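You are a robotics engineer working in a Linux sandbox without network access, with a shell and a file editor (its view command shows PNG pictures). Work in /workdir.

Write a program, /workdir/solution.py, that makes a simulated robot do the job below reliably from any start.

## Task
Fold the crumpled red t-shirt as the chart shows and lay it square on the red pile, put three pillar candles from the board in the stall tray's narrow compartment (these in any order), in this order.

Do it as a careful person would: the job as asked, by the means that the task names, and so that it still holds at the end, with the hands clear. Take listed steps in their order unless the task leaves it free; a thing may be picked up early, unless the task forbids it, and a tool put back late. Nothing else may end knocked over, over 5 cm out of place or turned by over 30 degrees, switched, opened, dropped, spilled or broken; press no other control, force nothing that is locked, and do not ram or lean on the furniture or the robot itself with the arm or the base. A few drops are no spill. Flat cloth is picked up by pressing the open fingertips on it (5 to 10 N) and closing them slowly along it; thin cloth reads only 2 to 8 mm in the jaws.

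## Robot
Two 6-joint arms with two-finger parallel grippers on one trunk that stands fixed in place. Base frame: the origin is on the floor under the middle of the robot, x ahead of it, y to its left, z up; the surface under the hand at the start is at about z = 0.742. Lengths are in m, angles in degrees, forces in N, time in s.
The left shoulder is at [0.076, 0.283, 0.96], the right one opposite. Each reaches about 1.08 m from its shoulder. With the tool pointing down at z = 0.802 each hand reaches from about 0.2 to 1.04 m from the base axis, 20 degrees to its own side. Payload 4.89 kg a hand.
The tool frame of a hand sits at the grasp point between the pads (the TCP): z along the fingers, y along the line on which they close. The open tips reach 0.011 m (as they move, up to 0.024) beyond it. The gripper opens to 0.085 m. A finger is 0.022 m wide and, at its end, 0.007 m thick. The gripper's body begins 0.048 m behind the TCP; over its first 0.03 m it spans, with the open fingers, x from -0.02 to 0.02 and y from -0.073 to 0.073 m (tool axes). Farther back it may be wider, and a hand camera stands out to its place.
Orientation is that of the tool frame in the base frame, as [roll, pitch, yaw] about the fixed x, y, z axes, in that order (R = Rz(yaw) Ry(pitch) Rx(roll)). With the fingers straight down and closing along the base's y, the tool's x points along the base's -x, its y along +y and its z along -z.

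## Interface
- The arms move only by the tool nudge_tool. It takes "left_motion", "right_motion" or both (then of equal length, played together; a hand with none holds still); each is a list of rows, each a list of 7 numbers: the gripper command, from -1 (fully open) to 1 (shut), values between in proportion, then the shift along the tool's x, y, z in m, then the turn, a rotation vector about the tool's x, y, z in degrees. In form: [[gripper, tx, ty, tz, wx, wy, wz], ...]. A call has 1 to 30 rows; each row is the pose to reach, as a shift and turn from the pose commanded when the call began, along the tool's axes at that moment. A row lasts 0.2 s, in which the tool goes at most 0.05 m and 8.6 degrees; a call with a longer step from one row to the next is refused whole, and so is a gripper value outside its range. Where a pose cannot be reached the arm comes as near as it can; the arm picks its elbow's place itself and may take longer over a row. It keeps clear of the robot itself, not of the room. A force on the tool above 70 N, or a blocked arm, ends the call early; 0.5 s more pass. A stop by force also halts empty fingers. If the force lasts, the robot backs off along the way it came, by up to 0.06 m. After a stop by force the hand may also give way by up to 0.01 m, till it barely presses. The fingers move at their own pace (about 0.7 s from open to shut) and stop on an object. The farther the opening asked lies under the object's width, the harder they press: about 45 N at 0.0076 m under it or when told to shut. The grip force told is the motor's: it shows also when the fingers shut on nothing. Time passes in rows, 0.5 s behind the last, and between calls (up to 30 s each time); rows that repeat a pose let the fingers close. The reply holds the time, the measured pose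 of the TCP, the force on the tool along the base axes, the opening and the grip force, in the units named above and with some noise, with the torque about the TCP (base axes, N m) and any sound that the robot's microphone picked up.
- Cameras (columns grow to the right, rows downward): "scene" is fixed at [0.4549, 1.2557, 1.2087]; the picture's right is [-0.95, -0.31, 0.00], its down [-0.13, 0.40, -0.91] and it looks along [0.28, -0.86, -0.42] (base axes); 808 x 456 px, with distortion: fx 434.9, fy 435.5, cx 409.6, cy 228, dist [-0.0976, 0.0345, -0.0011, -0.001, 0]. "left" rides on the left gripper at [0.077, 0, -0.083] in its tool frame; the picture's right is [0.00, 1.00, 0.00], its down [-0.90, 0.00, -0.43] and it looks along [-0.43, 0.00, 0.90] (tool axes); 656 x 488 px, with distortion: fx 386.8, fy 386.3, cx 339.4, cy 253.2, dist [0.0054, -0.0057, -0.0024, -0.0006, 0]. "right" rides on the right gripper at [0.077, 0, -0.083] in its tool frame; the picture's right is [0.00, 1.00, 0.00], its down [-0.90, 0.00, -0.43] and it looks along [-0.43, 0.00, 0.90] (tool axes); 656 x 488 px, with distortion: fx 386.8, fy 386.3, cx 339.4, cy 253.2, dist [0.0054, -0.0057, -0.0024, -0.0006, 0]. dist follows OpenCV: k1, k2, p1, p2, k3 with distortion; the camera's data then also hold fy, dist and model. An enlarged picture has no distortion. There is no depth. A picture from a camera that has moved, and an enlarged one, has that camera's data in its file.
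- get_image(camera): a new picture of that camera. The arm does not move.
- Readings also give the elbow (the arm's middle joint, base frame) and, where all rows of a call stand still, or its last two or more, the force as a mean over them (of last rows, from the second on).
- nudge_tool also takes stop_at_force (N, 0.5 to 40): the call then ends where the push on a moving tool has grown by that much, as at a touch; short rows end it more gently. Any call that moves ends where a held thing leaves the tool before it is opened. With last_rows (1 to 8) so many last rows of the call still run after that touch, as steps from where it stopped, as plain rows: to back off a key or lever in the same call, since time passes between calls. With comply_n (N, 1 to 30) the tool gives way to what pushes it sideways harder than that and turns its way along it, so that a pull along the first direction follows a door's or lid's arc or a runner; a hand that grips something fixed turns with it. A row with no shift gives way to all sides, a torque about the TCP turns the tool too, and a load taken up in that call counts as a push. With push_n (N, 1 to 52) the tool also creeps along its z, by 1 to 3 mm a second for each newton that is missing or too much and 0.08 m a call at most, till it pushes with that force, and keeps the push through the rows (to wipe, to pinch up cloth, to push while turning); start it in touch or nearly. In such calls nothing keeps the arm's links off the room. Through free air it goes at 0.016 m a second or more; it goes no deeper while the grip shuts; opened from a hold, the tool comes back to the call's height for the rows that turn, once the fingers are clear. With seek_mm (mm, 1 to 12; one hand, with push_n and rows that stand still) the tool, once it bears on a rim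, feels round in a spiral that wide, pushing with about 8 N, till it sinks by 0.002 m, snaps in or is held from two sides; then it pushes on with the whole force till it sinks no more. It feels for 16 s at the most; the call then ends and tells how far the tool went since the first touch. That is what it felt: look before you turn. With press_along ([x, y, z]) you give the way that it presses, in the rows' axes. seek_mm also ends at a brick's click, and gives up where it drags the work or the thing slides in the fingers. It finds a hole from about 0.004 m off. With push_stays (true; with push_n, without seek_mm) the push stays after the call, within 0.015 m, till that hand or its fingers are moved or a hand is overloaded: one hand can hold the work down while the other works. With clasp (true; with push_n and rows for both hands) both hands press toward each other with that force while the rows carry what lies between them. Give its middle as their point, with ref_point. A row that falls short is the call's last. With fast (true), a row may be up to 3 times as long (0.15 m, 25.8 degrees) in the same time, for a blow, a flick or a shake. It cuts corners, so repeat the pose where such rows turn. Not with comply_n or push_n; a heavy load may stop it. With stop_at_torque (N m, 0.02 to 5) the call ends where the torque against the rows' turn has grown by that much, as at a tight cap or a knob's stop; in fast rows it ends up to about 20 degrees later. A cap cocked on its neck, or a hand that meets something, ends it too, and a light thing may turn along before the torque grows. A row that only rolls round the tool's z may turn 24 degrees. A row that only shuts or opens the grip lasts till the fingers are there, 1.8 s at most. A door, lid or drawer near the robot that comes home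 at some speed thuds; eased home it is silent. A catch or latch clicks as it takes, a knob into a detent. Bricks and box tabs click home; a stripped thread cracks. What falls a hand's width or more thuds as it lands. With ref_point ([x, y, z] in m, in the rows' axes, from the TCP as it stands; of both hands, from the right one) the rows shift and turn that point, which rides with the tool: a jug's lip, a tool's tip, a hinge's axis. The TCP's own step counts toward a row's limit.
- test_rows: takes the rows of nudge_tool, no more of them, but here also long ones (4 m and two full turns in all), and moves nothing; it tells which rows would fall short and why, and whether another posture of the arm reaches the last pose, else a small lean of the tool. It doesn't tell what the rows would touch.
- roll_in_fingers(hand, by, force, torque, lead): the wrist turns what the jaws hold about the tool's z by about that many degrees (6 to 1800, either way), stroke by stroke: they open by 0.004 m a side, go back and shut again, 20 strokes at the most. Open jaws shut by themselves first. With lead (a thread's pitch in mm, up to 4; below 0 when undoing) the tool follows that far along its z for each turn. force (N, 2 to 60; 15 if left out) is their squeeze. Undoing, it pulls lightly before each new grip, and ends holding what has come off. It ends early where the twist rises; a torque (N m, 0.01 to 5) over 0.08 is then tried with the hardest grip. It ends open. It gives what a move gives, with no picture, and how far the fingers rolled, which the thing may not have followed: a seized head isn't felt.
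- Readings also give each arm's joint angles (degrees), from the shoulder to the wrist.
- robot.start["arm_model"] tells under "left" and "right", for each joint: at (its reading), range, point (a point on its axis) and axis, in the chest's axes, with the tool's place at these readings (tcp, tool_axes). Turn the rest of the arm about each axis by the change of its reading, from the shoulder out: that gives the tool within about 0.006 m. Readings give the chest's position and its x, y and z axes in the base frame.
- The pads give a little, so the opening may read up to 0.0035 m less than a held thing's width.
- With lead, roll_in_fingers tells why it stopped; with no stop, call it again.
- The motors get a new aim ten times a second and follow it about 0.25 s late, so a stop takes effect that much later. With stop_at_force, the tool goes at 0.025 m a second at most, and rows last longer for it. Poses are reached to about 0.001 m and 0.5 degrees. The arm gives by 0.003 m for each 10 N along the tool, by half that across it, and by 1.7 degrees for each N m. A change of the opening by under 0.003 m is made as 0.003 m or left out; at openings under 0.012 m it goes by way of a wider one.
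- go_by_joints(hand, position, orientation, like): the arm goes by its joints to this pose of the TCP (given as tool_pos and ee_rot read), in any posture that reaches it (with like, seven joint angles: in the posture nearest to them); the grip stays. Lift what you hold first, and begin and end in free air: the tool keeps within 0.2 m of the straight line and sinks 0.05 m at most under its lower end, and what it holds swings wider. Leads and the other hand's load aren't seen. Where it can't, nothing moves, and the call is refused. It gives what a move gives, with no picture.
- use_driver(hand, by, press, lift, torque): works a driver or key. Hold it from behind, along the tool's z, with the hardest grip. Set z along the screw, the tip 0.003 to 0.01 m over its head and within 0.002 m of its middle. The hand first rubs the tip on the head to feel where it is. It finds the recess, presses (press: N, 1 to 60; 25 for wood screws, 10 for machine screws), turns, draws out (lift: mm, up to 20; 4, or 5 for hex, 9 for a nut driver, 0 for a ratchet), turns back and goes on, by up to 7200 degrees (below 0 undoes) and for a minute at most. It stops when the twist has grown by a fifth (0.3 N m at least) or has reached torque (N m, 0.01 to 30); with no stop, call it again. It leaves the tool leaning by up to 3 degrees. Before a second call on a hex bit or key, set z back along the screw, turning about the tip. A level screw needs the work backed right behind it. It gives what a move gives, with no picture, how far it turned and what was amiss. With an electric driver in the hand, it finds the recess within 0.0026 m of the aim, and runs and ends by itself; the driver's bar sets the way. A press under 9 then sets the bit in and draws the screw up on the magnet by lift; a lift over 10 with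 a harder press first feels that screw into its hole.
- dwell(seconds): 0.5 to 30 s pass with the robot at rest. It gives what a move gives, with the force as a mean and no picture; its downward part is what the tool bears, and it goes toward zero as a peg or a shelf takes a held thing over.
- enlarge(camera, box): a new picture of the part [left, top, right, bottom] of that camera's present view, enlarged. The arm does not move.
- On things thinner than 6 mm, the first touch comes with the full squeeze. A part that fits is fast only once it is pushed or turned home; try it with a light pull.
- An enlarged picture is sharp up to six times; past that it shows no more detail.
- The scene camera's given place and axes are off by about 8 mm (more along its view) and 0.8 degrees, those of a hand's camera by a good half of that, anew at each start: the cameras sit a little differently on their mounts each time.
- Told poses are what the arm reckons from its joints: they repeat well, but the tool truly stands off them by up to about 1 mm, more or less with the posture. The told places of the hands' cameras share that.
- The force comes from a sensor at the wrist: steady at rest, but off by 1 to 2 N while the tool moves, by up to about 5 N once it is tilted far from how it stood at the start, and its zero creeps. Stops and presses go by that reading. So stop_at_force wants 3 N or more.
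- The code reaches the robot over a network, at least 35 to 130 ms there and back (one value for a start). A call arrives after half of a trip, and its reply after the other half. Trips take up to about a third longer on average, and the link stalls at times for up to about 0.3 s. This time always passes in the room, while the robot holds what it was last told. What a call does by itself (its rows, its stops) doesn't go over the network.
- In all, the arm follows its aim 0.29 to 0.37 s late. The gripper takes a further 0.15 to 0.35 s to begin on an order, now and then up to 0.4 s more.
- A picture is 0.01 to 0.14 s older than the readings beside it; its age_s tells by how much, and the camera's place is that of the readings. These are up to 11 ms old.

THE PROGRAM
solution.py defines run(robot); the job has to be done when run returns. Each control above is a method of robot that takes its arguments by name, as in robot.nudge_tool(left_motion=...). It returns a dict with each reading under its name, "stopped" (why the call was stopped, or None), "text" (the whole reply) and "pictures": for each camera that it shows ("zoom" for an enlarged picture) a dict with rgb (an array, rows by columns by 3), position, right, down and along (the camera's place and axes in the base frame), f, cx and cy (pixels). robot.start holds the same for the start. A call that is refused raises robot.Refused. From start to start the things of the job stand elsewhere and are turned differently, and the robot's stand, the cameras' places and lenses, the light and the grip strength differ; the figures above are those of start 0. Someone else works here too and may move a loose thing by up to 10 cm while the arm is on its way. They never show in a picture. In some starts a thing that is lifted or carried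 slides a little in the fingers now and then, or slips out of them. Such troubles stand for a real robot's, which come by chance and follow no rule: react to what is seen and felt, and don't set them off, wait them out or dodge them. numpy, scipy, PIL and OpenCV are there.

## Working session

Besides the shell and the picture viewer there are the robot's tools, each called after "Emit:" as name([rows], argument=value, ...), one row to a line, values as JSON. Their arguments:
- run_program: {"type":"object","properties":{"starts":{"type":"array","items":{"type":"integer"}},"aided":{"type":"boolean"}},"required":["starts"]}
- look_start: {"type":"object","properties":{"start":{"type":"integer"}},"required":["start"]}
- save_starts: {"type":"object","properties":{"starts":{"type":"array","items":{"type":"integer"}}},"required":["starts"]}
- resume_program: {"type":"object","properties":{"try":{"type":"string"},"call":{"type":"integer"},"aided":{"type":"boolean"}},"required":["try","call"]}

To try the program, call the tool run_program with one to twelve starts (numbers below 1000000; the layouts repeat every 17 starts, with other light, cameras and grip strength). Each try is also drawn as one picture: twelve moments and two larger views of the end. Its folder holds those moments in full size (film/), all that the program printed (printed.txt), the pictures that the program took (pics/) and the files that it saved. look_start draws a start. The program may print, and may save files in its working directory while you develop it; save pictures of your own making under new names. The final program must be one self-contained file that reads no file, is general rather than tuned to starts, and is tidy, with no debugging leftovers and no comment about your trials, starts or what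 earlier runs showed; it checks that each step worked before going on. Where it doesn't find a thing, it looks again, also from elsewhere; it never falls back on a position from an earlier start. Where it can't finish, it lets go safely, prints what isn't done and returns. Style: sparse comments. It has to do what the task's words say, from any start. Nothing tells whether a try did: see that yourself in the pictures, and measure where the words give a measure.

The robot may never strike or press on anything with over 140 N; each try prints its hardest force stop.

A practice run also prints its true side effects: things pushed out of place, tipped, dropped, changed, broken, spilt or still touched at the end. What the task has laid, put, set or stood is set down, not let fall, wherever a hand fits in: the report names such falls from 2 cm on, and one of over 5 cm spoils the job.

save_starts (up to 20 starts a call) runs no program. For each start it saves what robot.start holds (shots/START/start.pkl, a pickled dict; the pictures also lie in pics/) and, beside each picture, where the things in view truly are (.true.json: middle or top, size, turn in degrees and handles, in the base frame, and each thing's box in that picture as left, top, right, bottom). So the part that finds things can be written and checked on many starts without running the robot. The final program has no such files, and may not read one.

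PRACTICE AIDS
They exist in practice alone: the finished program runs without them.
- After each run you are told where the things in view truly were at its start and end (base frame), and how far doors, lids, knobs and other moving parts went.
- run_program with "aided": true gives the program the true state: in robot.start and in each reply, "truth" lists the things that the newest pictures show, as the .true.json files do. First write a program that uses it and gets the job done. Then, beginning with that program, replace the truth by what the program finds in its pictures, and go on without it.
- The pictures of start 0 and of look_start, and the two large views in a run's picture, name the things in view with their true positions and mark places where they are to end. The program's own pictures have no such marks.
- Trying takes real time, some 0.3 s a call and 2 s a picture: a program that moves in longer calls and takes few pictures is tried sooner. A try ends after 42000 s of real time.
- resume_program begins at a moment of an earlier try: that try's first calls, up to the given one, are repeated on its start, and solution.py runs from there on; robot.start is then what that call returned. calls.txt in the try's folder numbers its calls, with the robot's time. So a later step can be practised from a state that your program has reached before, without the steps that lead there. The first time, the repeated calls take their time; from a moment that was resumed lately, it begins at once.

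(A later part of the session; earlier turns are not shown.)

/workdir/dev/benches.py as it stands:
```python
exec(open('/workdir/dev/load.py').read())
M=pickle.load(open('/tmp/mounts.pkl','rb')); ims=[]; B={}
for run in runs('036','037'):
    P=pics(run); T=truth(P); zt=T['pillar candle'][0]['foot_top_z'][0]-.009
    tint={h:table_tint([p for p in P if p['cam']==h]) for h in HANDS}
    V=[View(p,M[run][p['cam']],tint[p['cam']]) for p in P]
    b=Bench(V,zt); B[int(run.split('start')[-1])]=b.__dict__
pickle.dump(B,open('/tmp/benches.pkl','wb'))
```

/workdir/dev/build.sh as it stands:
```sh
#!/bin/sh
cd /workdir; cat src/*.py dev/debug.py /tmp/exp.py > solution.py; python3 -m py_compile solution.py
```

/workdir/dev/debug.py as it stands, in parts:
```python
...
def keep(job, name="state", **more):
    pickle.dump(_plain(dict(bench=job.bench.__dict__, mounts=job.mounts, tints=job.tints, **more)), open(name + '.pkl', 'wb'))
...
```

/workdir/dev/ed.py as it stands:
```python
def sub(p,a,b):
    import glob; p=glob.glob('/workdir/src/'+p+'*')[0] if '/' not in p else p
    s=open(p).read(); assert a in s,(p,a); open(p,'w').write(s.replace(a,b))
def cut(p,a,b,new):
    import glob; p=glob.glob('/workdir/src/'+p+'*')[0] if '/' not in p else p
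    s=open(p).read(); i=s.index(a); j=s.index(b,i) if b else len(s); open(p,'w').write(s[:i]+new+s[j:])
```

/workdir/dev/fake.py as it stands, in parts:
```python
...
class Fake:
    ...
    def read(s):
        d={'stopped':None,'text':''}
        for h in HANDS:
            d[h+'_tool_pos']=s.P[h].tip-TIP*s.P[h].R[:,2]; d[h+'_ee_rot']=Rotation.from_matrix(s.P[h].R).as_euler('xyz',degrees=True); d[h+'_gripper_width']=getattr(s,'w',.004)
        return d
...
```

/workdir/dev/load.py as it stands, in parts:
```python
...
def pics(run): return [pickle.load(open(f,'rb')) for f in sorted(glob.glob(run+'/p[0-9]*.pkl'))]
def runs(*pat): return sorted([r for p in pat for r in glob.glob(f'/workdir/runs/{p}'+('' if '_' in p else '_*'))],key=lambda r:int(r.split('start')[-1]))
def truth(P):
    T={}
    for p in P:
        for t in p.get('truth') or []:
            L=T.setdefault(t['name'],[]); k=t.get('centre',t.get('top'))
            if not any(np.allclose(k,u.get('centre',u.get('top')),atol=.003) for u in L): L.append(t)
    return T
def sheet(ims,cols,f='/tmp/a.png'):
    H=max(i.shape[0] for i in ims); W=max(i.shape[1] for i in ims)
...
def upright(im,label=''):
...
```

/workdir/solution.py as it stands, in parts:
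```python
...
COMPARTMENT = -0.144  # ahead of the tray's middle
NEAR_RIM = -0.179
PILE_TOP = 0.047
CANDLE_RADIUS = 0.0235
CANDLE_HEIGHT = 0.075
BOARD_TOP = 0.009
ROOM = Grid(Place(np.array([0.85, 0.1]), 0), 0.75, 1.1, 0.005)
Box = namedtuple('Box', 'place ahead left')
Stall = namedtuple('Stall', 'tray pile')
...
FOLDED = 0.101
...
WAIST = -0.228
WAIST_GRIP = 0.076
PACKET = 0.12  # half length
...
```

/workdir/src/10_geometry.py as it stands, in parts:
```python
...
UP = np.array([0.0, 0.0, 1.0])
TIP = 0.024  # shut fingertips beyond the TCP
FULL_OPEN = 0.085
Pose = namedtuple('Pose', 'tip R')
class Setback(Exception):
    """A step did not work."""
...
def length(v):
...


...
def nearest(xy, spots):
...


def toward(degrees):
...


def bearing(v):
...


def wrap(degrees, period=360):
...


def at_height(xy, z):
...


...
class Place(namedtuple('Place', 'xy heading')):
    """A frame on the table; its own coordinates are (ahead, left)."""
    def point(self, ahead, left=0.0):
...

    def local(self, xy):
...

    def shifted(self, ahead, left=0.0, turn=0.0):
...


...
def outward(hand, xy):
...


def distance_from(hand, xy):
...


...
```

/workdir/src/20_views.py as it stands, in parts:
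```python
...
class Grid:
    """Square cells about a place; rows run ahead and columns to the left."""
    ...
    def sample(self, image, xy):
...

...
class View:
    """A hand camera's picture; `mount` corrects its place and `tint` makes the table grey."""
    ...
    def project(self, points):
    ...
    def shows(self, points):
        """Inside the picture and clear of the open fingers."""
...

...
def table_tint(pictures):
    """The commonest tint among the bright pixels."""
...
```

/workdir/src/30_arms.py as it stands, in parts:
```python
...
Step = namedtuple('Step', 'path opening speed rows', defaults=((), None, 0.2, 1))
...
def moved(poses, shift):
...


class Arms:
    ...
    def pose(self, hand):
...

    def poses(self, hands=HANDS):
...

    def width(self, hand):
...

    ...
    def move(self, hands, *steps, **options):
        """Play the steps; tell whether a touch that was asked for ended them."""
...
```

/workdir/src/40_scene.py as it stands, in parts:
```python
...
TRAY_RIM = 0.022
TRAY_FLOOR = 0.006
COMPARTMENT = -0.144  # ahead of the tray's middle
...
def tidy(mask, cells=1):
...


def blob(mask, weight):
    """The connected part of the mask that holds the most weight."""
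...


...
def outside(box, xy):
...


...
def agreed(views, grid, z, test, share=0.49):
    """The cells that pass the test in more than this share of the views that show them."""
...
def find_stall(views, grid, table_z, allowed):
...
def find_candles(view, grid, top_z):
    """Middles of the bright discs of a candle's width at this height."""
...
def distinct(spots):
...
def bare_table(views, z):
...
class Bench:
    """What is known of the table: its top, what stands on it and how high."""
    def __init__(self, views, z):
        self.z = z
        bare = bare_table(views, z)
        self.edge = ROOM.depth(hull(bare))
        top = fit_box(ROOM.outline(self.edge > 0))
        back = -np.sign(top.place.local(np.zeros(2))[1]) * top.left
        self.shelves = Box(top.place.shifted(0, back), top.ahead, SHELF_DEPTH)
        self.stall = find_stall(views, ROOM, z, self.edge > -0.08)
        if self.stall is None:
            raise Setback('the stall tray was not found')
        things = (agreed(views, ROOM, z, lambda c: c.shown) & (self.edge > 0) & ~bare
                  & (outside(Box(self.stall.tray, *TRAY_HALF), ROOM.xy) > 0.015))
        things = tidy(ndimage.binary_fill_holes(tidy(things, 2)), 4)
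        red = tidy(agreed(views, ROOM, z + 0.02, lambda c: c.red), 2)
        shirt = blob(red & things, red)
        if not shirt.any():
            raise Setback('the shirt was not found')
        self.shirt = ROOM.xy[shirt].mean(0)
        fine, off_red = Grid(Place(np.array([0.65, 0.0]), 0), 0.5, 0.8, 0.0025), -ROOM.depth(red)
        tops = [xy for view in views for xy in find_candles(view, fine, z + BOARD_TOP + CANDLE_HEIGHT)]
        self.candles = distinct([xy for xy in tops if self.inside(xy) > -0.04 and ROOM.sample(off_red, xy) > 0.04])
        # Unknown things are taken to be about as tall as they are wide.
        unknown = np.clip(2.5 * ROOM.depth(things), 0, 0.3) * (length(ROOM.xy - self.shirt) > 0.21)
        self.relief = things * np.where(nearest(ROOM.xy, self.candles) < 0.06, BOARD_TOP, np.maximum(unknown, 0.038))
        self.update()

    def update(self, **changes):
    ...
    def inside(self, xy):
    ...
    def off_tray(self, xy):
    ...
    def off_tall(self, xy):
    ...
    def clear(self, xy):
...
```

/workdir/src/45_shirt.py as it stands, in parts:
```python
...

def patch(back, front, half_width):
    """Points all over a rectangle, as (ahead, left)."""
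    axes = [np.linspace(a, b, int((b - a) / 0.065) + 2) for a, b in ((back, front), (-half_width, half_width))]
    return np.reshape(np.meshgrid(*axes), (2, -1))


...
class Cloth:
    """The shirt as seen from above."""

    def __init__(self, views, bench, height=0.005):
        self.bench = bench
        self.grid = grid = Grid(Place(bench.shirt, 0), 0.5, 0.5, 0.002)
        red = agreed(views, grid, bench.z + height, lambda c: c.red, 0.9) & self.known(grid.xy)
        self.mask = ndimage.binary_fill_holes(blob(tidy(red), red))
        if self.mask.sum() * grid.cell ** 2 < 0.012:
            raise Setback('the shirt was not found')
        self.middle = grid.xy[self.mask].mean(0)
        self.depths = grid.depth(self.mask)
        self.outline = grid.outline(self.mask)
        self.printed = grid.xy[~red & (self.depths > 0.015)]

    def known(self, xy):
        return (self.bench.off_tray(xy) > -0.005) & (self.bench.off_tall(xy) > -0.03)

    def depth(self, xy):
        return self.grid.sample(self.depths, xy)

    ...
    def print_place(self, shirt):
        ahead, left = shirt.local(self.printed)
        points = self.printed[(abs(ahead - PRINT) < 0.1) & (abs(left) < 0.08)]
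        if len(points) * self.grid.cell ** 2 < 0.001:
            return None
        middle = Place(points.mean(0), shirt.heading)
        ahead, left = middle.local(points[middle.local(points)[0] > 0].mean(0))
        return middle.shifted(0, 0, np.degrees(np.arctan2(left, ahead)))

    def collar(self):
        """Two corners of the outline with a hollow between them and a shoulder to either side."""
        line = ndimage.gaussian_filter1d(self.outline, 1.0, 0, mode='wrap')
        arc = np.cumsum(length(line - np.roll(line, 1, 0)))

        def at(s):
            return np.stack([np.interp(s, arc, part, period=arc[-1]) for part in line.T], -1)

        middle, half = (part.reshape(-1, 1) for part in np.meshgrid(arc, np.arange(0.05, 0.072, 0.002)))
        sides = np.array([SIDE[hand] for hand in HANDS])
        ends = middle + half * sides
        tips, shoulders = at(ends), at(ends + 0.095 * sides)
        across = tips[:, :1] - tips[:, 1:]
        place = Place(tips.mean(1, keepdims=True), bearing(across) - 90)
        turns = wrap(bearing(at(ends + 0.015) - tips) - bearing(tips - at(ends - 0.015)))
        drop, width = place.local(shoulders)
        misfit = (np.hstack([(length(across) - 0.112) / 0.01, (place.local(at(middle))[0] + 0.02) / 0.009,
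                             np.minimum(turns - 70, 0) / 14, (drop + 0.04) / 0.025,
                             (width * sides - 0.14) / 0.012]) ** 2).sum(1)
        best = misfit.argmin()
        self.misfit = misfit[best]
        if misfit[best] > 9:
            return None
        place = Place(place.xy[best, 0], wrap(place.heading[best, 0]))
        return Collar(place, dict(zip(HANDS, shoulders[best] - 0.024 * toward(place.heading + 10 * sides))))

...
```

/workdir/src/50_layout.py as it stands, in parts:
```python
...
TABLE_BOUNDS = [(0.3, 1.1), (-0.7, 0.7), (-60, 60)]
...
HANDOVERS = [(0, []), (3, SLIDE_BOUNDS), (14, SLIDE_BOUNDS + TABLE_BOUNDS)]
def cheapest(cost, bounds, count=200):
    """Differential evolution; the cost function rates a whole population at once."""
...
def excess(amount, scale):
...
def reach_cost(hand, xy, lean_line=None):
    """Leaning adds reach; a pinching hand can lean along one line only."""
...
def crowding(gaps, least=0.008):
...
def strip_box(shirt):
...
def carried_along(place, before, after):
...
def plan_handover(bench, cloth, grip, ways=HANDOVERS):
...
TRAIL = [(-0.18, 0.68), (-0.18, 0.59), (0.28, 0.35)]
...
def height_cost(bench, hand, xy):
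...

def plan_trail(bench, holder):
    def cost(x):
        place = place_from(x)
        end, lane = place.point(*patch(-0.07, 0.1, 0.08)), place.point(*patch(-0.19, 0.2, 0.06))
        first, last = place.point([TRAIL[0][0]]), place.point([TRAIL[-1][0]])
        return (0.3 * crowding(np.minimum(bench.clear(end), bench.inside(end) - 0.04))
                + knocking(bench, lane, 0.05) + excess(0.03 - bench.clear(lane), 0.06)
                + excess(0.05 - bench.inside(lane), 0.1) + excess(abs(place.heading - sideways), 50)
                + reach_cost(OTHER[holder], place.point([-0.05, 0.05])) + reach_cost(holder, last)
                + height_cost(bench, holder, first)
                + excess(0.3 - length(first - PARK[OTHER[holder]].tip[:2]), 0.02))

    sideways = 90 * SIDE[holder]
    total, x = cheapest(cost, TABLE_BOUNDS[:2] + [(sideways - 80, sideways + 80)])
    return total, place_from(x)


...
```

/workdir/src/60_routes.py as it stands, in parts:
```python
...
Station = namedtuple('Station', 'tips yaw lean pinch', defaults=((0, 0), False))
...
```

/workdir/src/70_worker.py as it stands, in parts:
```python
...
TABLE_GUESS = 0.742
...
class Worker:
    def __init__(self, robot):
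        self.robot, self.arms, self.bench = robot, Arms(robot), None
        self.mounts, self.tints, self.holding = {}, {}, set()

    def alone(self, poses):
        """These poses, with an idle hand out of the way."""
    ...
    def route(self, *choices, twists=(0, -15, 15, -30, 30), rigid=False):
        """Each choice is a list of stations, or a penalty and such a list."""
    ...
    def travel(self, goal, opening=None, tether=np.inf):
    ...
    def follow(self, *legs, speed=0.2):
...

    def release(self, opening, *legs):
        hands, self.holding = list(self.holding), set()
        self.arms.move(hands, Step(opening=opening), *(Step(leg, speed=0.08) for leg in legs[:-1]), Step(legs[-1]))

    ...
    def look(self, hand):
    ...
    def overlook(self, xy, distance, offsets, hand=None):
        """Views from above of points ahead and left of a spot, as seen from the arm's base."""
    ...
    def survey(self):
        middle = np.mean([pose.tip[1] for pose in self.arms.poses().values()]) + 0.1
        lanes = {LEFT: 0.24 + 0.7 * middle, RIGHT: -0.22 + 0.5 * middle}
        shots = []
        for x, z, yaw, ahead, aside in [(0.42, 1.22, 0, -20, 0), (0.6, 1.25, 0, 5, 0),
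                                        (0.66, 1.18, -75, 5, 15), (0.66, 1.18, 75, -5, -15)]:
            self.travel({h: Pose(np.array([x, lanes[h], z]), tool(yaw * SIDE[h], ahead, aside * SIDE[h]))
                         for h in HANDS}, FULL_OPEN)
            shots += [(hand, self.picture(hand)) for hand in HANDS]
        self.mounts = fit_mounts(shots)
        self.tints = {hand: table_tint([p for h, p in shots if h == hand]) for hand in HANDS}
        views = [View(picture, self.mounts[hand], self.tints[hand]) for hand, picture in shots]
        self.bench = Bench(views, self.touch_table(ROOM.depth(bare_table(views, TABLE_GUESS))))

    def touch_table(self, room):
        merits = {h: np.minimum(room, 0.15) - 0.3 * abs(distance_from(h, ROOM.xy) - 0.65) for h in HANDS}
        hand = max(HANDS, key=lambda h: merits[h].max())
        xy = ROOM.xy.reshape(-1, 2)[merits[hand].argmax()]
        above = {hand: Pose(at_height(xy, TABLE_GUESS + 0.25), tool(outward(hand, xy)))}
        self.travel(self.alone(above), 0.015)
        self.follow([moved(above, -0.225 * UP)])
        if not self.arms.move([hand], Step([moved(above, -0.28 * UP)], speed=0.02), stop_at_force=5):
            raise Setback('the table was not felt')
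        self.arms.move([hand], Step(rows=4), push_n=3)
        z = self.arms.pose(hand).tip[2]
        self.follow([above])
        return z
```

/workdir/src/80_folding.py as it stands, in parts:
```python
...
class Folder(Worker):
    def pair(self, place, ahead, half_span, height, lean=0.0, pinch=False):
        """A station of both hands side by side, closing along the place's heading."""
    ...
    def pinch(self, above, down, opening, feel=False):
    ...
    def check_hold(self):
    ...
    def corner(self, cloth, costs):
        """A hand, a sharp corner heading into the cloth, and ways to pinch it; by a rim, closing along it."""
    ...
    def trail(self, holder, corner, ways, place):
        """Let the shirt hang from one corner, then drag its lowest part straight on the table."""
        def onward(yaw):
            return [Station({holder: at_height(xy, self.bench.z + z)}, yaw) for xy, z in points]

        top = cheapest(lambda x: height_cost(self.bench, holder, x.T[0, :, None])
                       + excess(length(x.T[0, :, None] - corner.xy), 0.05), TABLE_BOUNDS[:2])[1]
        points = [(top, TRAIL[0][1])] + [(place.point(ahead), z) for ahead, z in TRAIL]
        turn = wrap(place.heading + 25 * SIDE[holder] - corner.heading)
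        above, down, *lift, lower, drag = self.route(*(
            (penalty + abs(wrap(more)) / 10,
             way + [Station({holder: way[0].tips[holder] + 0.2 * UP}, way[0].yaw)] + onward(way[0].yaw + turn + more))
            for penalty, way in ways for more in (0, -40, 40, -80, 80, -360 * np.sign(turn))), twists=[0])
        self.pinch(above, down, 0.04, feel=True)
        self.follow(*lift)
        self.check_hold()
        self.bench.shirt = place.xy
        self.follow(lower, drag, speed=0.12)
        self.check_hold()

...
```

```bash
cd /workdir && cat > /tmp/e.py <<'E'
exec(open('/workdir/dev/ed.py').read())
sub('70','''        self.bench = Bench(views, self.touch_table(ROOM.depth(bare_table(views, TABLE_GUESS))))
''','''        self.bench = Bench(views, self.touch_table(ROOM.depth(bare_table(views, TABLE_GUESS))))
        if not self.bench.candles:
            raise Setback('the candles were not found')
        self.board = np.median(self.bench.candles, 0)
        self.see_candles(self.board)
''')
sub('70',"self.robot, self.arms, self.bench = robot, Arms(robot), None","self.robot, self.arms = robot, Arms(robot)\n        self.bench = self.board = None")
s=open('src/70_worker.py').read()
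open('src/70_worker.py','w').write(s+'''
    def see_candles(self, xy, view=None, around=0.22):
        """Renew what is known of the standing candles near a spot."""
        view = view or self.overlook(xy, 0.5, [(0, 0)])[0]
        grid, top = Grid(Place(xy, 0), around, around, 0.002), self.bench.z + BOARD_TOP + CANDLE_HEIGHT
        in_sight = grid.depth(view.shows(at_height(grid.xy, top)) & (length(grid.xy - xy) < around))
        seen = find_candles(view, grid, top)
        unseen = [candle for candle in self.bench.candles if grid.sample(in_sight, candle) < 0.03]
        self.bench.update(candles=distinct(seen + unseen))
        return seen

    def see_stall(self, beside=None):
        """Find the tray again. With no shirt beside it, the shirt covers the pile."""
        bench, (tray, pile) = self.bench, self.bench.stall
        grid = Grid(tray, 0.33, 0.29, 0.002)
        allowed = outside(beside, grid.xy) > 0.008 if beside else True
        for offset in [(0, 0), (-0.1, 0), (0.1, 0.06), (0.1, -0.06)]:
            views = self.overlook(tray.xy, 0.56, [offset])
            stall = find_stall(views, grid, bench.z, allowed & (bench.inside(grid.xy) > -0.08))
            if stall:
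                covered = pile._replace(place=carried_along(pile.place, tray, stall.tray))
                bench.update(stall=stall if beside else Stall(stall.tray, covered))
                return views[0]
        raise Setback('the stall tray was not found')
''')
cut('45','    def __init__(self, views, bench, height','        if self.mask.sum()','''    def __init__(self, views, bench, on_pile=False):
        self.bench = bench
        self.grid = grid = Grid(Place(bench.shirt, 0), 0.5, 0.5, 0.002)
        red = agreed(views, grid, bench.z + 0.005 + PILE_TOP * on_pile, lambda c: c.red, 0.9)
        red &= (on_pile | (bench.off_tray(grid.xy) > -0.005)) & (bench.off_tall(grid.xy) > -0.03)
        self.mask = ndimage.binary_fill_holes(blob(tidy(red), red))
''')
cut('45','    def known(self','    def depth(self','')
cut('45','        middle = Place(points.mean(0)','    def collar(','''        middle = Place(points.mean(0), shirt.heading)
        ahead, left = middle.local(points)
        flame, text = ahead > ahead.max() - 0.035, ahead < ahead.min() + 0.022
        aside = left[flame].mean() - np.quantile(left[text], [0.02, 0.98]).mean()
        return middle.shifted(0, 0, np.degrees(np.arctan2(aside, ahead[flame].mean() - ahead[text].mean())))

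''')
E
python3 /tmp/e.py
cat > src/85_stacking.py <<'E'


# ---------------------------------------------------------------- onto the pile

# Ahead of the packet's middle, height and lean of the hands that lay it down and leave it.
LAYING = [(0.14, 0.3, 0), (0.14, 0.218, 0), (0.056, 0.193, 0), (-0.014, 0.128, 15), (-0.084, 0.053, 30),
          (-0.109, 0.018, 35), (-0.134, 0.038, 35), (-0.14, 0.13, 25)]


class Stacker(Folder):
    def slide_tray(self, goal, beside=None):
        def station(hand, place, height):
            return Station({hand: at_height(place.point(NEAR_RIM), self.bench.z + height)},
                           place.heading + 90, pinch=True)

        for _ in range(3):
            tray, pile = self.bench.stall
            if length(tray.xy - goal.xy) < 0.012 and abs(wrap(tray.heading - goal.heading)) < 4:
                return
            above, down, slide, up = self.route(*([
                station(hand, *spot) for spot in ((tray, 0.07), (tray, 0.011), (goal, 0.011), (goal, 0.1))]
                for hand in HANDS), twists=[0], rigid=True)
            self.travel(self.alone(above[-1]), 0.04)
            self.grasp(down, 0, RIM_WIDTH)
            self.bench.update(stall=Stall(goal, pile._replace(place=carried_along(pile.place, tray, goal))))
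            self.follow(slide, speed=0.1)
            self.release(0.035, up)
            self.see_stall(beside)
        raise Setback('the tray did not follow')

    def carry(self, start, goal, surface):
        """Lift the shirt at its waist, so that the hem hangs behind the collar, and lay it down collar first."""
        over = goal.shifted(LAYING[0][0])
        stations = [self.pair(start, 0, WAIST_GRIP, 0.07), self.pair(start, 0, WAIST_GRIP, 0.004, pinch=True)]
        stations += [self.pair(Place(xy, heading), 0, WAIST_GRIP, 0.35) for xy, heading
                     in zip(np.linspace(start.xy, over.xy, 3, False), np.linspace(start.heading, over.heading, 3, False))]
        stations += [self.pair(goal, ahead, WAIST_GRIP, surface + height, lean) for ahead, height, lean in LAYING]
        above, down, lift, *lay, clear, up = self.route(stations, twists=(0, -15, 15))
        self.pinch(above, down, 0.046)
        self.follow(lift, speed=0.15)
        self.check_hold()
        self.follow(*lay[:3], speed=0.15)
        self.bench.shirt = goal.xy
        self.follow(*lay[3:], speed=0.12)
        self.release(0.02, clear, up)

    def see_packet(self, expected, print_offset, views, on_pile):
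        """The folded shirt's place, told by its print."""
        cloth = Cloth(views, self.bench, on_pile)
        printed = cloth.print_place(expected.shifted(PACKET))
        if not printed:
            raise Setback('the print is not on top')
        packet = printed.shifted(*print_offset)
        out = outside(Box(packet, PACKET, FOLDED), cloth.outline)
        if on_pile:
            out = np.minimum(out, outside(self.bench.stall.pile, cloth.outline) - 0.01)
        if out.max() > 0.02:
            raise Setback('the folded shirt is not neat')
        return packet

    def stack(self, strip, printed):
        middle = strip.shifted(-PACKET + 0.002)
        print_offset = *printed.local(middle.xy), middle.heading - printed.heading
        box, waist = strip_box(strip), strip.shifted(WAIST)
        self.see_stall(box)
        plan = plan_handover(self.bench, box, 0)
        if plan.rest:
            self.carry(waist, plan.rest, 0)
            packet = self.see_packet(plan.rest, print_offset, self.overlook(plan.rest.xy, 0.5, [(0, 0)]), False)
            box, waist = Box(packet, PACKET + 0.005, FOLDED + 0.005), packet.shifted(0.02 - PACKET)
            plan = plan_handover(self.bench, box, 0.02 - PACKET, HANDOVERS[:2])
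        if plan.tray:
            self.home = self.home or self.bench.stall.tray
            self.slide_tray(plan.tray, box)
        self.carry(waist, self.bench.stall.pile.place, PILE_TOP)
        self.square_up(print_offset)

    def square_up(self, print_offset):
        for tolerance in (0.006, 0.008, 0.012, 0.016):
            views = [self.see_stall()]
            pile = self.bench.stall.pile.place
            packet = self.see_packet(pile, print_offset, views, True)
            if length(packet.xy - pile.xy) + PACKET * abs(np.radians(packet.heading - pile.heading)) < tolerance:
                return
            self.drag(packet, pile)
        raise Setback('the shirt is not square on the pile')

    def drag(self, start, goal):
        """Shift the folded shirt with the open fingertips resting on it."""
        top = self.bench.z + PILE_TOP
        above, down, drag, up = self.route(*([
            Station({hand: at_height(place.xy, top + z)}, place.heading + turn, pinch=True)
            for place, z in ((start, 0.035), (start, 0), (goal, 0), (goal, 0.08))]
            for hand in HANDS for turn in (0, 45, 90, 135)), twists=[0], rigid=True)
        hand, = above[-1]
        self.travel(self.alone(above[-1]), 0.078)
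        self.arms.move([hand], Step([moved(down[-1], -0.02 * UP)], speed=0.02), stop_at_force=3)
        self.arms.move([hand], Step(rows=4), push_n=2.5)
        sunk = (self.arms.pose(hand).tip[2] - top) * UP
        self.arms.move([hand], Step([moved(drag[-1], sunk)], speed=0.02, rows=3), push_n=2.5)
        self.follow(up)
E
cat > src/90_candles.py <<'E'


# ---------------------------------------------------------------- candles

SLOTS = np.array([-0.074, 0, 0.074])
CANDLE_GRIP = 0.055  # over its foot


class Job(Stacker):
    def stocked(self, xy):
        return outside(Box(self.bench.stall.tray.shifted(COMPARTMENT), 0.015, 0.1), xy) < 0

    def grip_yaws(self, xy):
        """Penalties and yaws with which the fingers keep off the other candles."""
        yaws = np.arange(0, 180, 22.5)
        fingers = Place(xy, yaws[:, None]).point(0, np.array([-0.055, -0.035, 0.035, 0.055]))
        gaps = nearest(fingers, self.bench.candles) - CANDLE_RADIUS
        return [(penalty, yaw) for penalty, yaw in zip(excess(0.05 - gaps, 0.01), yaws) if penalty < 8]

    def candle_route(self, xy, goals):
        """Legs for the TCP that take a candle to the first of these spots that is in reach."""
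        def stations(hand, goal, pick, put):
            put = pick + wrap(put - pick - outward(hand, goal) + outward(hand, xy), 180) \
                + outward(hand, goal) - outward(hand, xy)
            lane = Place(xy, bearing(goal - xy)).point(*patch(0, length(goal - xy), 0.03, 0.01))
            over = ROOM.sample(self.bench.heights, lane).max() - self.bench.z + 0.02
            return [Station({hand: at_height(spot, self.bench.z + CANDLE_GRIP - TIP + z)}, yaw, pinch=True)
                    for spot, z, yaw in ((xy, 0.11, pick), (xy, BOARD_TOP, pick), (xy, over, pick), (goal, over, put),
                                         (goal, 0.025, put), (goal, 0, put), (goal, 0.09, put))]

        choices = [(5 * rank + a + b, stations(hand, goal, pick, put))
                   for rank, goal in enumerate(goals) for hand in HANDS if distance_from(hand, [xy, goal]).max() < 1.03
                   for a, pick in self.grip_yaws(xy) for b, put in self.grip_yaws(goal)]
        return [[{hand: Pose(tip + TIP * (R[:, 2] + UP), R) for hand, (tip, R) in poses.items()} for poses in leg]
                for leg in self.route(*choices, twists=[0], rigid=True)]

    def move_candle(self, xy, goals):
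        self.bench.update(candles=[other for other in self.bench.candles if other is not xy])
        try:
            above, down, lift, over, lower, put, up = self.candle_route(xy, goals)
        finally:
            self.bench.update(candles=self.bench.candles + [xy])
        hand, = above[-1]
        self.travel(self.alone(above[-1]), FULL_OPEN)
        shift = min((seen - xy for seen in self.see_candles(xy, self.look(hand), 0.06)), key=length, default=None)
        if shift is None or length(shift) > 0.015:
            raise Setback('the candle is not where it was')
        down, lift = ([moved(poses, at_height(shift, 0)) for poses in leg] for leg in (above + down, lift))
        self.grasp(down, 2 * CANDLE_RADIUS - 0.005, 2 * CANDLE_RADIUS)
        self.follow(lift, over, lower)
        if not self.arms.move([hand], Step([moved(put[-1], -0.015 * UP)], speed=0.015), stop_at_force=4):
            raise Setback('the candle did not touch down')
        self.release(0.062, up)

    def stock_candle(self):
        """Bring one more candle to the compartment; tell whether all three stood there."""
        bench = self.bench
        view = self.see_stall()
        self.see_candles(bench.stall.tray.point(COMPARTMENT), view)
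        if sum(map(self.stocked, bench.candles)) >= len(SLOTS):
            return True
        self.see_candles(self.board)
        slots = sorted(bench.stall.tray.point(COMPARTMENT, SLOTS), key=lambda slot: -length(slot - self.board))
        free = [slot for slot in slots if nearest(slot, bench.candles) > 0.055]
        loose = [xy for xy in bench.candles if not self.stocked(xy) and length(xy - self.board) < 0.25]
        if not loose:
            raise Setback('no more candles were found')
        self.move_candle(min(loose, key=lambda xy: length(xy - slots[1])), free)
        return False
E
cat > /tmp/e.py <<'E'
exec(open('/workdir/dev/ed.py').read())
sub('40',"TRAY_FLOOR =","RIM_WIDTH = 0.006\nTRAY_FLOOR =")
sub('45','''def patch(back, front, half_width):''','''def patch(back, front, half_width, step=0.065):''')
sub('45',"int((b - a) / 0.065)","int((b - a) / step)")
sub('70',"self.bench = self.board = None","self.bench = self.board = self.home = None")
sub('70','''    def release(self''','''    def grasp(self, down, opening, width):
        hand, = down[-1]
        self.follow(down, speed=0.1)
        self.holding.add(hand)
        self.arms.move([hand], Step(opening=opening))
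        if abs(self.arms.width(hand) - width) > 0.004:
            raise Setback('the fingers missed their hold')

    def release(self''')
E
python3 /tmp/e.py; cat > /tmp/t2.py <<'E'
exec(open('/workdir/dev/fake.py').read())
import traceback
for k in map(int,sys.argv[1:] or B):
    b=bench(k); f=Job(Fake()); f.bench=b; f.board=np.median(b.candles,0); b.update(candles=[c for c in b.candles if length(c-f.board)<.2]); print(k,end=' ')
    for i in range(len(b.candles)):
        slots = sorted(b.stall.tray.point(COMPARTMENT, SLOTS), key=lambda slot: -length(slot - f.board))
        free = [slot for slot in slots if nearest(slot, b.candles) > 0.055]
        xy=min([c for c in b.candles if not f.stocked(c)], key=lambda xy: length(xy - slots[1]))
        b.update(candles=[c for c in b.candles if c is not xy]); t0=time.time()
        try:
            L=f.candle_route(xy,free); (h,p),=L[-2][-1].items(); g=(p.tip-TIP*p.R[:,2])[:2]; b.update(candles=b.candles+[g])
            print('| %s %.2f %.2f slot %.2f lean %.0f over %.3f %.1fs'%(h[0],distance_from(h,xy),distance_from(h,g),b.stall.tray.local(g)[1],np.degrees(np.arccos(min(1,-p.R[2,2]))),L[2][-1][h].tip[2]-p.tip[2],time.time()-t0),end='')
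        except Setback as e: print('| FAIL',[distance_from(h,[xy]+free).round(2) for h in HANDS],'%.1fs'%(time.time()-t0),end='')
    print()
E
python3 /tmp/t2.py
```

```text
0 | l 0.63 0.75 slot 0.07 lean 0 over 0.060 0.1s| l 0.61 0.70 slot 0.00 lean 0 over 0.042 0.1s| l 0.60 0.66 slot -0.07 lean 0 over 0.042 0.1s
1 | l 0.80 0.41 slot 0.07 lean 0 over 0.042 0.2s| l 0.87 0.41 slot 0.00 lean 0 over 0.042 0.1s| r 0.54 0.85 slot -0.07 lean 0 over 0.042 0.8s
2 | r 0.63 0.94 slot -0.00 lean 10 over 0.042 4.2s| r 0.61 0.88 slot -0.07 lean 0 over 0.042 1.0s| r 0.59 1.00 slot 0.07 lean 30 over 0.104 2.2s
3 | l 0.73 0.37 slot 0.07 lean 0 over 0.042 0.2s| l 0.69 0.36 slot -0.00 lean 0 over 0.042 0.2s| l 0.77 0.36 slot -0.07 lean 0 over 0.042 0.1s
4 | l 0.73 0.53 slot 0.07 lean 0 over 0.087 0.1s| l 0.72 0.49 slot 0.00 lean 0 over 0.057 0.1s| l 0.72 0.46 slot -0.07 lean 0 over 0.042 0.1s
5 | l 0.71 0.94 slot -0.00 lean 10 over 0.087 4.6s| l 0.66 0.88 slot -0.07 lean 0 over 0.042 1.2s| l 0.62 1.00 slot 0.07 lean 30 over 0.104 2.9s
6 | l 0.73 0.80 slot 0.07 lean 0 over 0.087 0.1s| l 0.79 0.74 slot 0.00 lean 0 over 0.087 0.1s| l 0.66 0.69 slot -0.07 lean 0 over 0.042 0.1s
7 | r 0.45 0.85 slot 0.07 lean 0 over 0.042 0.8s| l 0.83 0.34 slot 0.00 lean 0 over 0.042 0.1s| r 0.51 0.72 slot -0.07 lean 0 over 0.042 1.5s
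8 | l 0.59 0.63 slot 0.07 lean 0 over 0.087 0.1s| l 0.56 0.57 slot 0.00 lean 0 over 0.082 0.1s| l 0.55 0.51 slot -0.07 lean 0 over 0.042 0.1s
9 | r 0.49 0.94 slot 0.07 lean 10 over 0.042 4.1s| r 0.51 0.88 slot -0.00 lean 0 over 0.042 0.2s| r 0.53 0.82 slot -0.07 lean 0 over 0.042 0.1s
10 | l 0.76 0.83 slot 0.07 lean 0 over 0.087 0.1s| l 0.75 0.77 slot 0.00 lean 0 over 0.087 0.1s| l 0.75 0.72 slot -0.07 lean 0 over 0.048 0.1s
11 | l 0.66 0.52 slot 0.07 lean 0 over 0.042 0.2s| l 0.72 0.50 slot -0.00 lean 0 over 0.042 0.1s| l 0.79 0.49 slot -0.07 lean 0 over 0.042 0.1s
12 | l 0.72 0.45 slot 0.07 lean 0 over 0.085 0.1s| l 0.76 0.41 slot 0.00 lean 0 over 0.087 0.2s
13 | l 0.76 0.32 slot 0.07 lean 0 over 0.042 0.2s| l 0.82 0.35 slot 0.00 lean 0 over 0.042 0.1s| l 0.88 0.40 slot -0.07 lean 0 over 0.042 0.1s
14 | r 0.76 0.98 slot -0.07 lean 20 over 0.057 2.1s| FAIL [array([1.13, 0.75, 0.73]), array([0.75, 1.11, 1.04])] 0.0s| FAIL [array([1.18, 0.75, 0.73]), array([0.74, 1.11, 1.04])] 0.0s
15 | r 0.62 0.92 slot 0.00 lean 10 over 0.087 8.3s| r 0.63 0.85 slot -0.07 lean 0 over 0.042 1.3s| r 0.65 0.99 slot 0.07 lean 20 over 0.104 3.4s
16 | r 0.53 0.87 slot 0.07 lean 0 over 0.042 1.0s| r 0.53 0.82 slot 0.00 lean 0 over 0.042 0.3s| r 0.54 0.76 slot -0.07 lean 0 over 0.042 0.6s
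```

```bash
cd /workdir && cat > /tmp/s2.py <<'E'
exec(open('/workdir/dev/fake.py').read())
M=pickle.load(open('/tmp/mounts.pkl','rb')); ims=[]
F={6:[0.939, -0.24],8:[0.91, 0.333],16:[0.826, 0.292],12:[.33,-.23]}
for run in runs('036','037'):
    k=int(run.split('start')[-1])
    if k not in F: continue
    P=pics(run); T=truth(P); zt=T['pillar candle'][0]['foot_top_z'][0]-.009
    tint={h:table_tint([p for p in P if p['cam']==h]) for h in HANDS}
    V=[View(p,M[run][p['cam']],tint[p['cam']]) for p in P]
    g=Grid(Place(np.array(F[k]),0),.12,.12,.002); pts=at_height(g.xy,zt+.084)
    for v in V: ims.append(upright(cv2.remap(v.rgb,v.project(pts).astype(np.float32),None,1)*(.4+.6*v.shows(pts))[...,None],f'{k} {len(find_candles(v,g,zt+.084))}'))
sheet(ims,8)
E
python3 /tmp/s2.py
```

```text
(no output)
```

View /tmp/a.png

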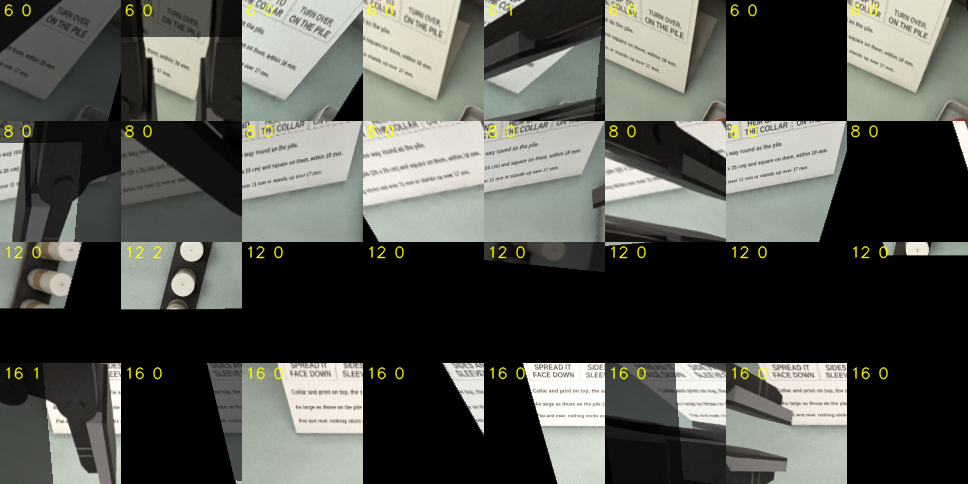

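```bash
cd /workdir && cat > /tmp/e.py <<'E'
exec(open('/workdir/dev/ed.py').read())
cut('40',"        self.candles = distinct([xy for xy in tops","        # Unknown things",'''        tops = [xy for xy in tops if self.inside(xy) > -0.04 and ROOM.sample(off_red, xy) > 0.04]
        if not tops:
            raise Setback('the candles were not found')
        self.candles = distinct(max(([xy for xy in tops if length(xy - one) < 0.2] for one in tops), key=len))
        self.board = np.mean(self.candles, 0)
''')
cut('70',"        if not self.bench.candles:","    def touch_table",'''        self.see_candles(self.bench.board)

''')
sub('70',"self.bench = self.board = self.home","self.bench = self.home")
s=open('src/50_layout.py').read()
open('src/50_layout.py','w').write(s+'''

def plan_relay(bench):
    """A free spot that both hands reach."""
    def cost(x):
        xy = np.stack(x, -1)
        return sum(reach_cost(h, xy) for h in HANDS) + crowding(np.minimum(bench.clear(xy), bench.inside(xy)), 0.06)

    return cheapest(cost, TABLE_BOUNDS[:2])[1]
''')
sub('80','''        top = cheapest(lambda x: height_cost(self.bench, holder, x.T[0, :, None])
                       + excess(length(x.T[0, :, None] - corner.xy), 0.05), TABLE_BOUNDS[:2])[1]
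        points = [(top, TRAIL[0][1])] +''','''        points = [(plan_lift(self.bench, holder, corner.xy), TRAIL[0][1])]
        points +=''')
sub('50','''def plan_trail(''','''def plan_lift(bench, hand, start):
    def cost(x):
        xy = np.stack(x, -1)
        return height_cost(bench, hand, xy) + excess(length(xy - start), 0.05)

    return cheapest(cost, TABLE_BOUNDS[:2])[1]


def plan_trail(''')
E
python3 /tmp/e.py; python3 dev/benches.py
cat > src/90_candles.py <<'E'


# ---------------------------------------------------------------- candles

SLOTS = np.array([-0.074, 0, 0.074])
CANDLE_GRIP = 0.055  # over its foot


class Job(Stacker):
    def stocked(self, xy):
        return outside(Box(self.bench.stall.tray.shifted(COMPARTMENT), 0.015, 0.1), xy) < 0

    def grip_yaws(self, xy):
        """Penalties and yaws with which the fingers keep off the other candles."""
        yaws = np.arange(0, 180, 22.5)
        fingers = Place(xy, yaws[:, None]).point(0, np.array([-0.055, -0.035, 0.035, 0.055]))
        gaps = nearest(fingers, self.bench.candles) - CANDLE_RADIUS
        return [(penalty, yaw) for penalty, yaw in zip(excess(0.05 - gaps, 0.01), yaws) if penalty < 8]

    def candle_route(self, xy, goal):
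        def stations(hand, pick, put):
            swept = pick + outward(hand, goal) - outward(hand, xy)
            put = swept + wrap(put - swept, 180)
            return [Station({hand: at_height(spot, self.bench.z + CANDLE_GRIP - TIP + z)}, yaw, pinch=True)
                    for spot, z, yaw in ((xy, 0.11, pick), (xy, BOARD_TOP, pick), (xy, over, pick), (goal, over, put),
                                         (goal, 0.025, put), (goal, 0, put), (goal, 0.09, put))]

        lane = Place(xy, bearing(goal - xy)).point(*patch(0, length(goal - xy), 0.03, 0.01))
        over = ROOM.sample(self.bench.heights, lane).max() - self.bench.z + 0.02
        legs = self.route(*((a + b, stations(hand, pick, put))
                            for hand in HANDS if distance_from(hand, [xy, goal]).max() < 1.03
                            for a, pick in self.grip_yaws(xy) for b, put in self.grip_yaws(goal)),
                          twists=[0], rigid=True)
        # The candle is held at the TCP, not at the fingertips.
        return [[{hand: Pose(tip + TIP * (R[:, 2] + UP), R) for hand, (tip, R) in poses.items()} for poses in leg]
                for leg in legs]

    def move_candle(self, xy, goal):
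        bench, others = self.bench, [other for other in self.bench.candles if other is not xy]
        bench.update(candles=others)
        try:
            legs = self.candle_route(xy, goal)
        except Setback:
            goal = plan_relay(bench)
            legs = self.candle_route(xy, goal)
        finally:
            bench.update(candles=others + [xy])
        above, down, lift, over, lower, put, up = legs
        hand, = above[-1]
        self.travel(self.alone(above[-1]), FULL_OPEN)
        shift = min((seen - xy for seen in self.see_candles(xy, self.look(hand), 0.06)), key=length, default=None)
        if shift is None or length(shift) > 0.015:
            raise Setback('the candle is not where it was')
        down, lift = ([moved(poses, at_height(shift, 0)) for poses in leg] for leg in (above + down, lift))
        self.grasp(down, 2 * CANDLE_RADIUS - 0.005, 2 * CANDLE_RADIUS)
        bench.update(candles=others + [goal])
        self.follow(lift, over, lower)
        if not self.arms.move([hand], Step([moved(put[-1], -0.015 * UP)], speed=0.015), stop_at_force=4):
            raise Setback('the candle did not touch down')
        self.release(0.062, up)

    def loose_candle(self):
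        """Look where candles were last, then all about the board and from there to the tray."""
        bench = self.bench
        compartment = bench.stall.tray.point(COMPARTMENT)
        known = sorted((xy for xy in bench.candles if not self.stocked(xy)), key=lambda xy: length(xy - compartment))
        for spot in [*known, *np.linspace(bench.board, compartment, 4), *bench.board + 0.15 * toward([0, 120, 240])]:
            loose = [xy for xy in self.see_candles(spot) if not self.stocked(xy)]
            if loose:
                return min(loose, key=lambda xy: length(xy - compartment))
        raise Setback('no more candles were found')

    def stock_candles(self):
        bench = self.bench
        for _ in range(3 * len(SLOTS)):
            self.see_stall()
            self.see_candles(bench.stall.tray.point(COMPARTMENT))
            if sum(map(self.stocked, bench.candles)) >= len(SLOTS):
                return
            xy = self.loose_candle()
            free = [slot for slot in bench.stall.tray.point(COMPARTMENT, SLOTS)
                    if nearest(slot, [other for other in bench.candles if other is not xy]) > 0.055]
            if not free:
                raise Setback('the compartment has no free place')
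            self.move_candle(xy, max(free, key=lambda slot: length(slot - bench.board)))
        raise Setback('the candles did not stay in the compartment')

    def let_go(self):
        """Set down what is held, open the hands and raise them."""
        hands = list(self.holding)
        if hands:
            poses = self.arms.poses(hands)
            drop = min(pose.tip[2] - ROOM.sample(self.bench.heights, pose.tip) for pose in poses.values())
            self.arms.move(hands, Step([moved(poses, -max(drop - 0.01, 0) * UP)]), stop_at_force=5)
            self.release(0.062, [moved(self.arms.poses(hands), 0.1 * UP)])

    def attempt(self, step, tries):
        """Run a step until it works; return what went wrong if it never does."""
        for _ in range(tries):
            try:
                self.let_go()
                return step()
            except (Setback, self.robot.Refused) as setback:
                trouble = str(setback)
                print('NOTE', trouble)
        return trouble
E
cat > /tmp/exp.py <<'E'
def main(robot):
    f=Job(robot)
    f.survey(); print('z',f.bench.z, f.bench.stall, f.bench.candles); keep(f)
    print('NOTE end',f.attempt(f.stock_candles,3), [np.round(f.bench.stall.tray.local(c),3) for c in f.bench.candles])
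E
dev/build.sh
```

```text
(no output)
```

Emit:
run_program(starts=[48,39])

```text
start 48: the program ran to its end; ended at 80 s after 53 calls; force stops 0; side effects: tee pile is still touched; picture: runs/046_start48/film.png
truly, at the start (base frame, m): red t-shirt middle [0.975, -0.414, 0.764], its own corners (two of the hem, then the upper outer ends) [[0.953, -0.492, 0.743], [0.868, -0.342, 0.743], [0.997, -0.348, 0.743], [0.989, -0.434, 0.742]], the middle of its top edge [0.999, -0.346, 0.743], 19% lying open; pillar candle middle [0.671, -0.314, 0.784], turned 173.0 degrees; stall tray's narrow compartment top [0.644, 0.45, 0.743], turned -110.0 degrees; pillar candle middle [0.663, -0.385, 0.784], turned 173.0 degrees; pillar candle middle [0.68, -0.242, 0.784], turned 173.0 degrees; board middle [0.672, -0.304, 0.742], turned 173.0 degrees
truly, at the end (base frame, m): red t-shirt middle [0.975, -0.414, 0.764], its own corners (two of the hem, then the upper outer ends) [[0.953, -0.492, 0.743], [0.868, -0.342, 0.743], [0.997, -0.348, 0.743], [0.989, -0.434, 0.742]], the middle of its top edge [0.999, -0.346, 0.743], 19% lying open; pillar candle middle [0.671, -0.314, 0.784], turned 173.0 degrees; stall tray's narrow compartment top [0.644, 0.45, 0.743], turned -110.0 degrees; pillar candle middle [0.663, -0.385, 0.784], turned 173.0 degrees; pillar candle middle [0.68, -0.242, 0.784], turned 173.0 degrees; stall tray middle [0.779, 0.401, 0.749], turned -110.0 degrees; folded red t-shirt middle [0.809, 0.389, 0.773], turned -109.0 degrees; folded red t-shirt middle [0.814, 0.383, 0.754], turned -110.0 degrees

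start 39: the program ran to its end; ended at 94 s after 53 calls; force stops 0; side effects: none; picture: runs/046_start39/film.png
truly, at the start (base frame, m): red t-shirt middle [0.721, -0.372, 0.764], its own corners (two of the hem, then the upper outer ends) [[0.654, -0.418, 0.743], [0.685, -0.248, 0.743], [0.78, -0.336, 0.743], [0.719, -0.396, 0.743]], the middle of its top edge [0.783, -0.335, 0.743], 19% lying open; pillar candle middle [0.501, -0.076, 0.784], turned 95.0 degrees; stall tray's narrow compartment top [0.994, 0.524, 0.744], turned -141.0 degrees; pillar candle middle [0.573, -0.07, 0.784], turned 95.0 degrees; pillar candle middle [0.429, -0.083, 0.784], turned 95.0 degrees; plastic tray middle [0.697, -0.371, 0.756], turned -127.0 degrees; tealight leaflet middle [0.553, -0.827, 1.25], turned -133.0 degrees
truly, at the end (base frame, m): red t-shirt middle [0.721, -0.372, 0.764], its own corners (two of the hem, then the upper outer ends) [[0.654, -0.418, 0.743], [0.685, -0.248, 0.743], [0.78, -0.336, 0.743], [0.719, -0.396, 0.743]], the middle of its top edge [0.783, -0.335, 0.743], 19% lying open; pillar candle middle [0.501, -0.076, 0.784], turned 95.0 degrees; stall tray's narrow compartment top [0.994, 0.524, 0.744], turned -141.0 degrees; pillar candle middle [0.573, -0.07, 0.784], turned 95.0 degrees; pillar candle middle [0.429, -0.083, 0.784], turned 95.0 degrees; folded red t-shirt middle [1.107, 0.391, 0.775], turned -141.0 degrees; stall tray middle [1.085, 0.413, 0.749], turned -141.0 degrees; folded red t-shirt middle [1.107, 0.382, 0.754], turned -142.0 degrees; tealight leaflet middle [0.553, -0.827, 1.25], turned -133.0 degrees
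```

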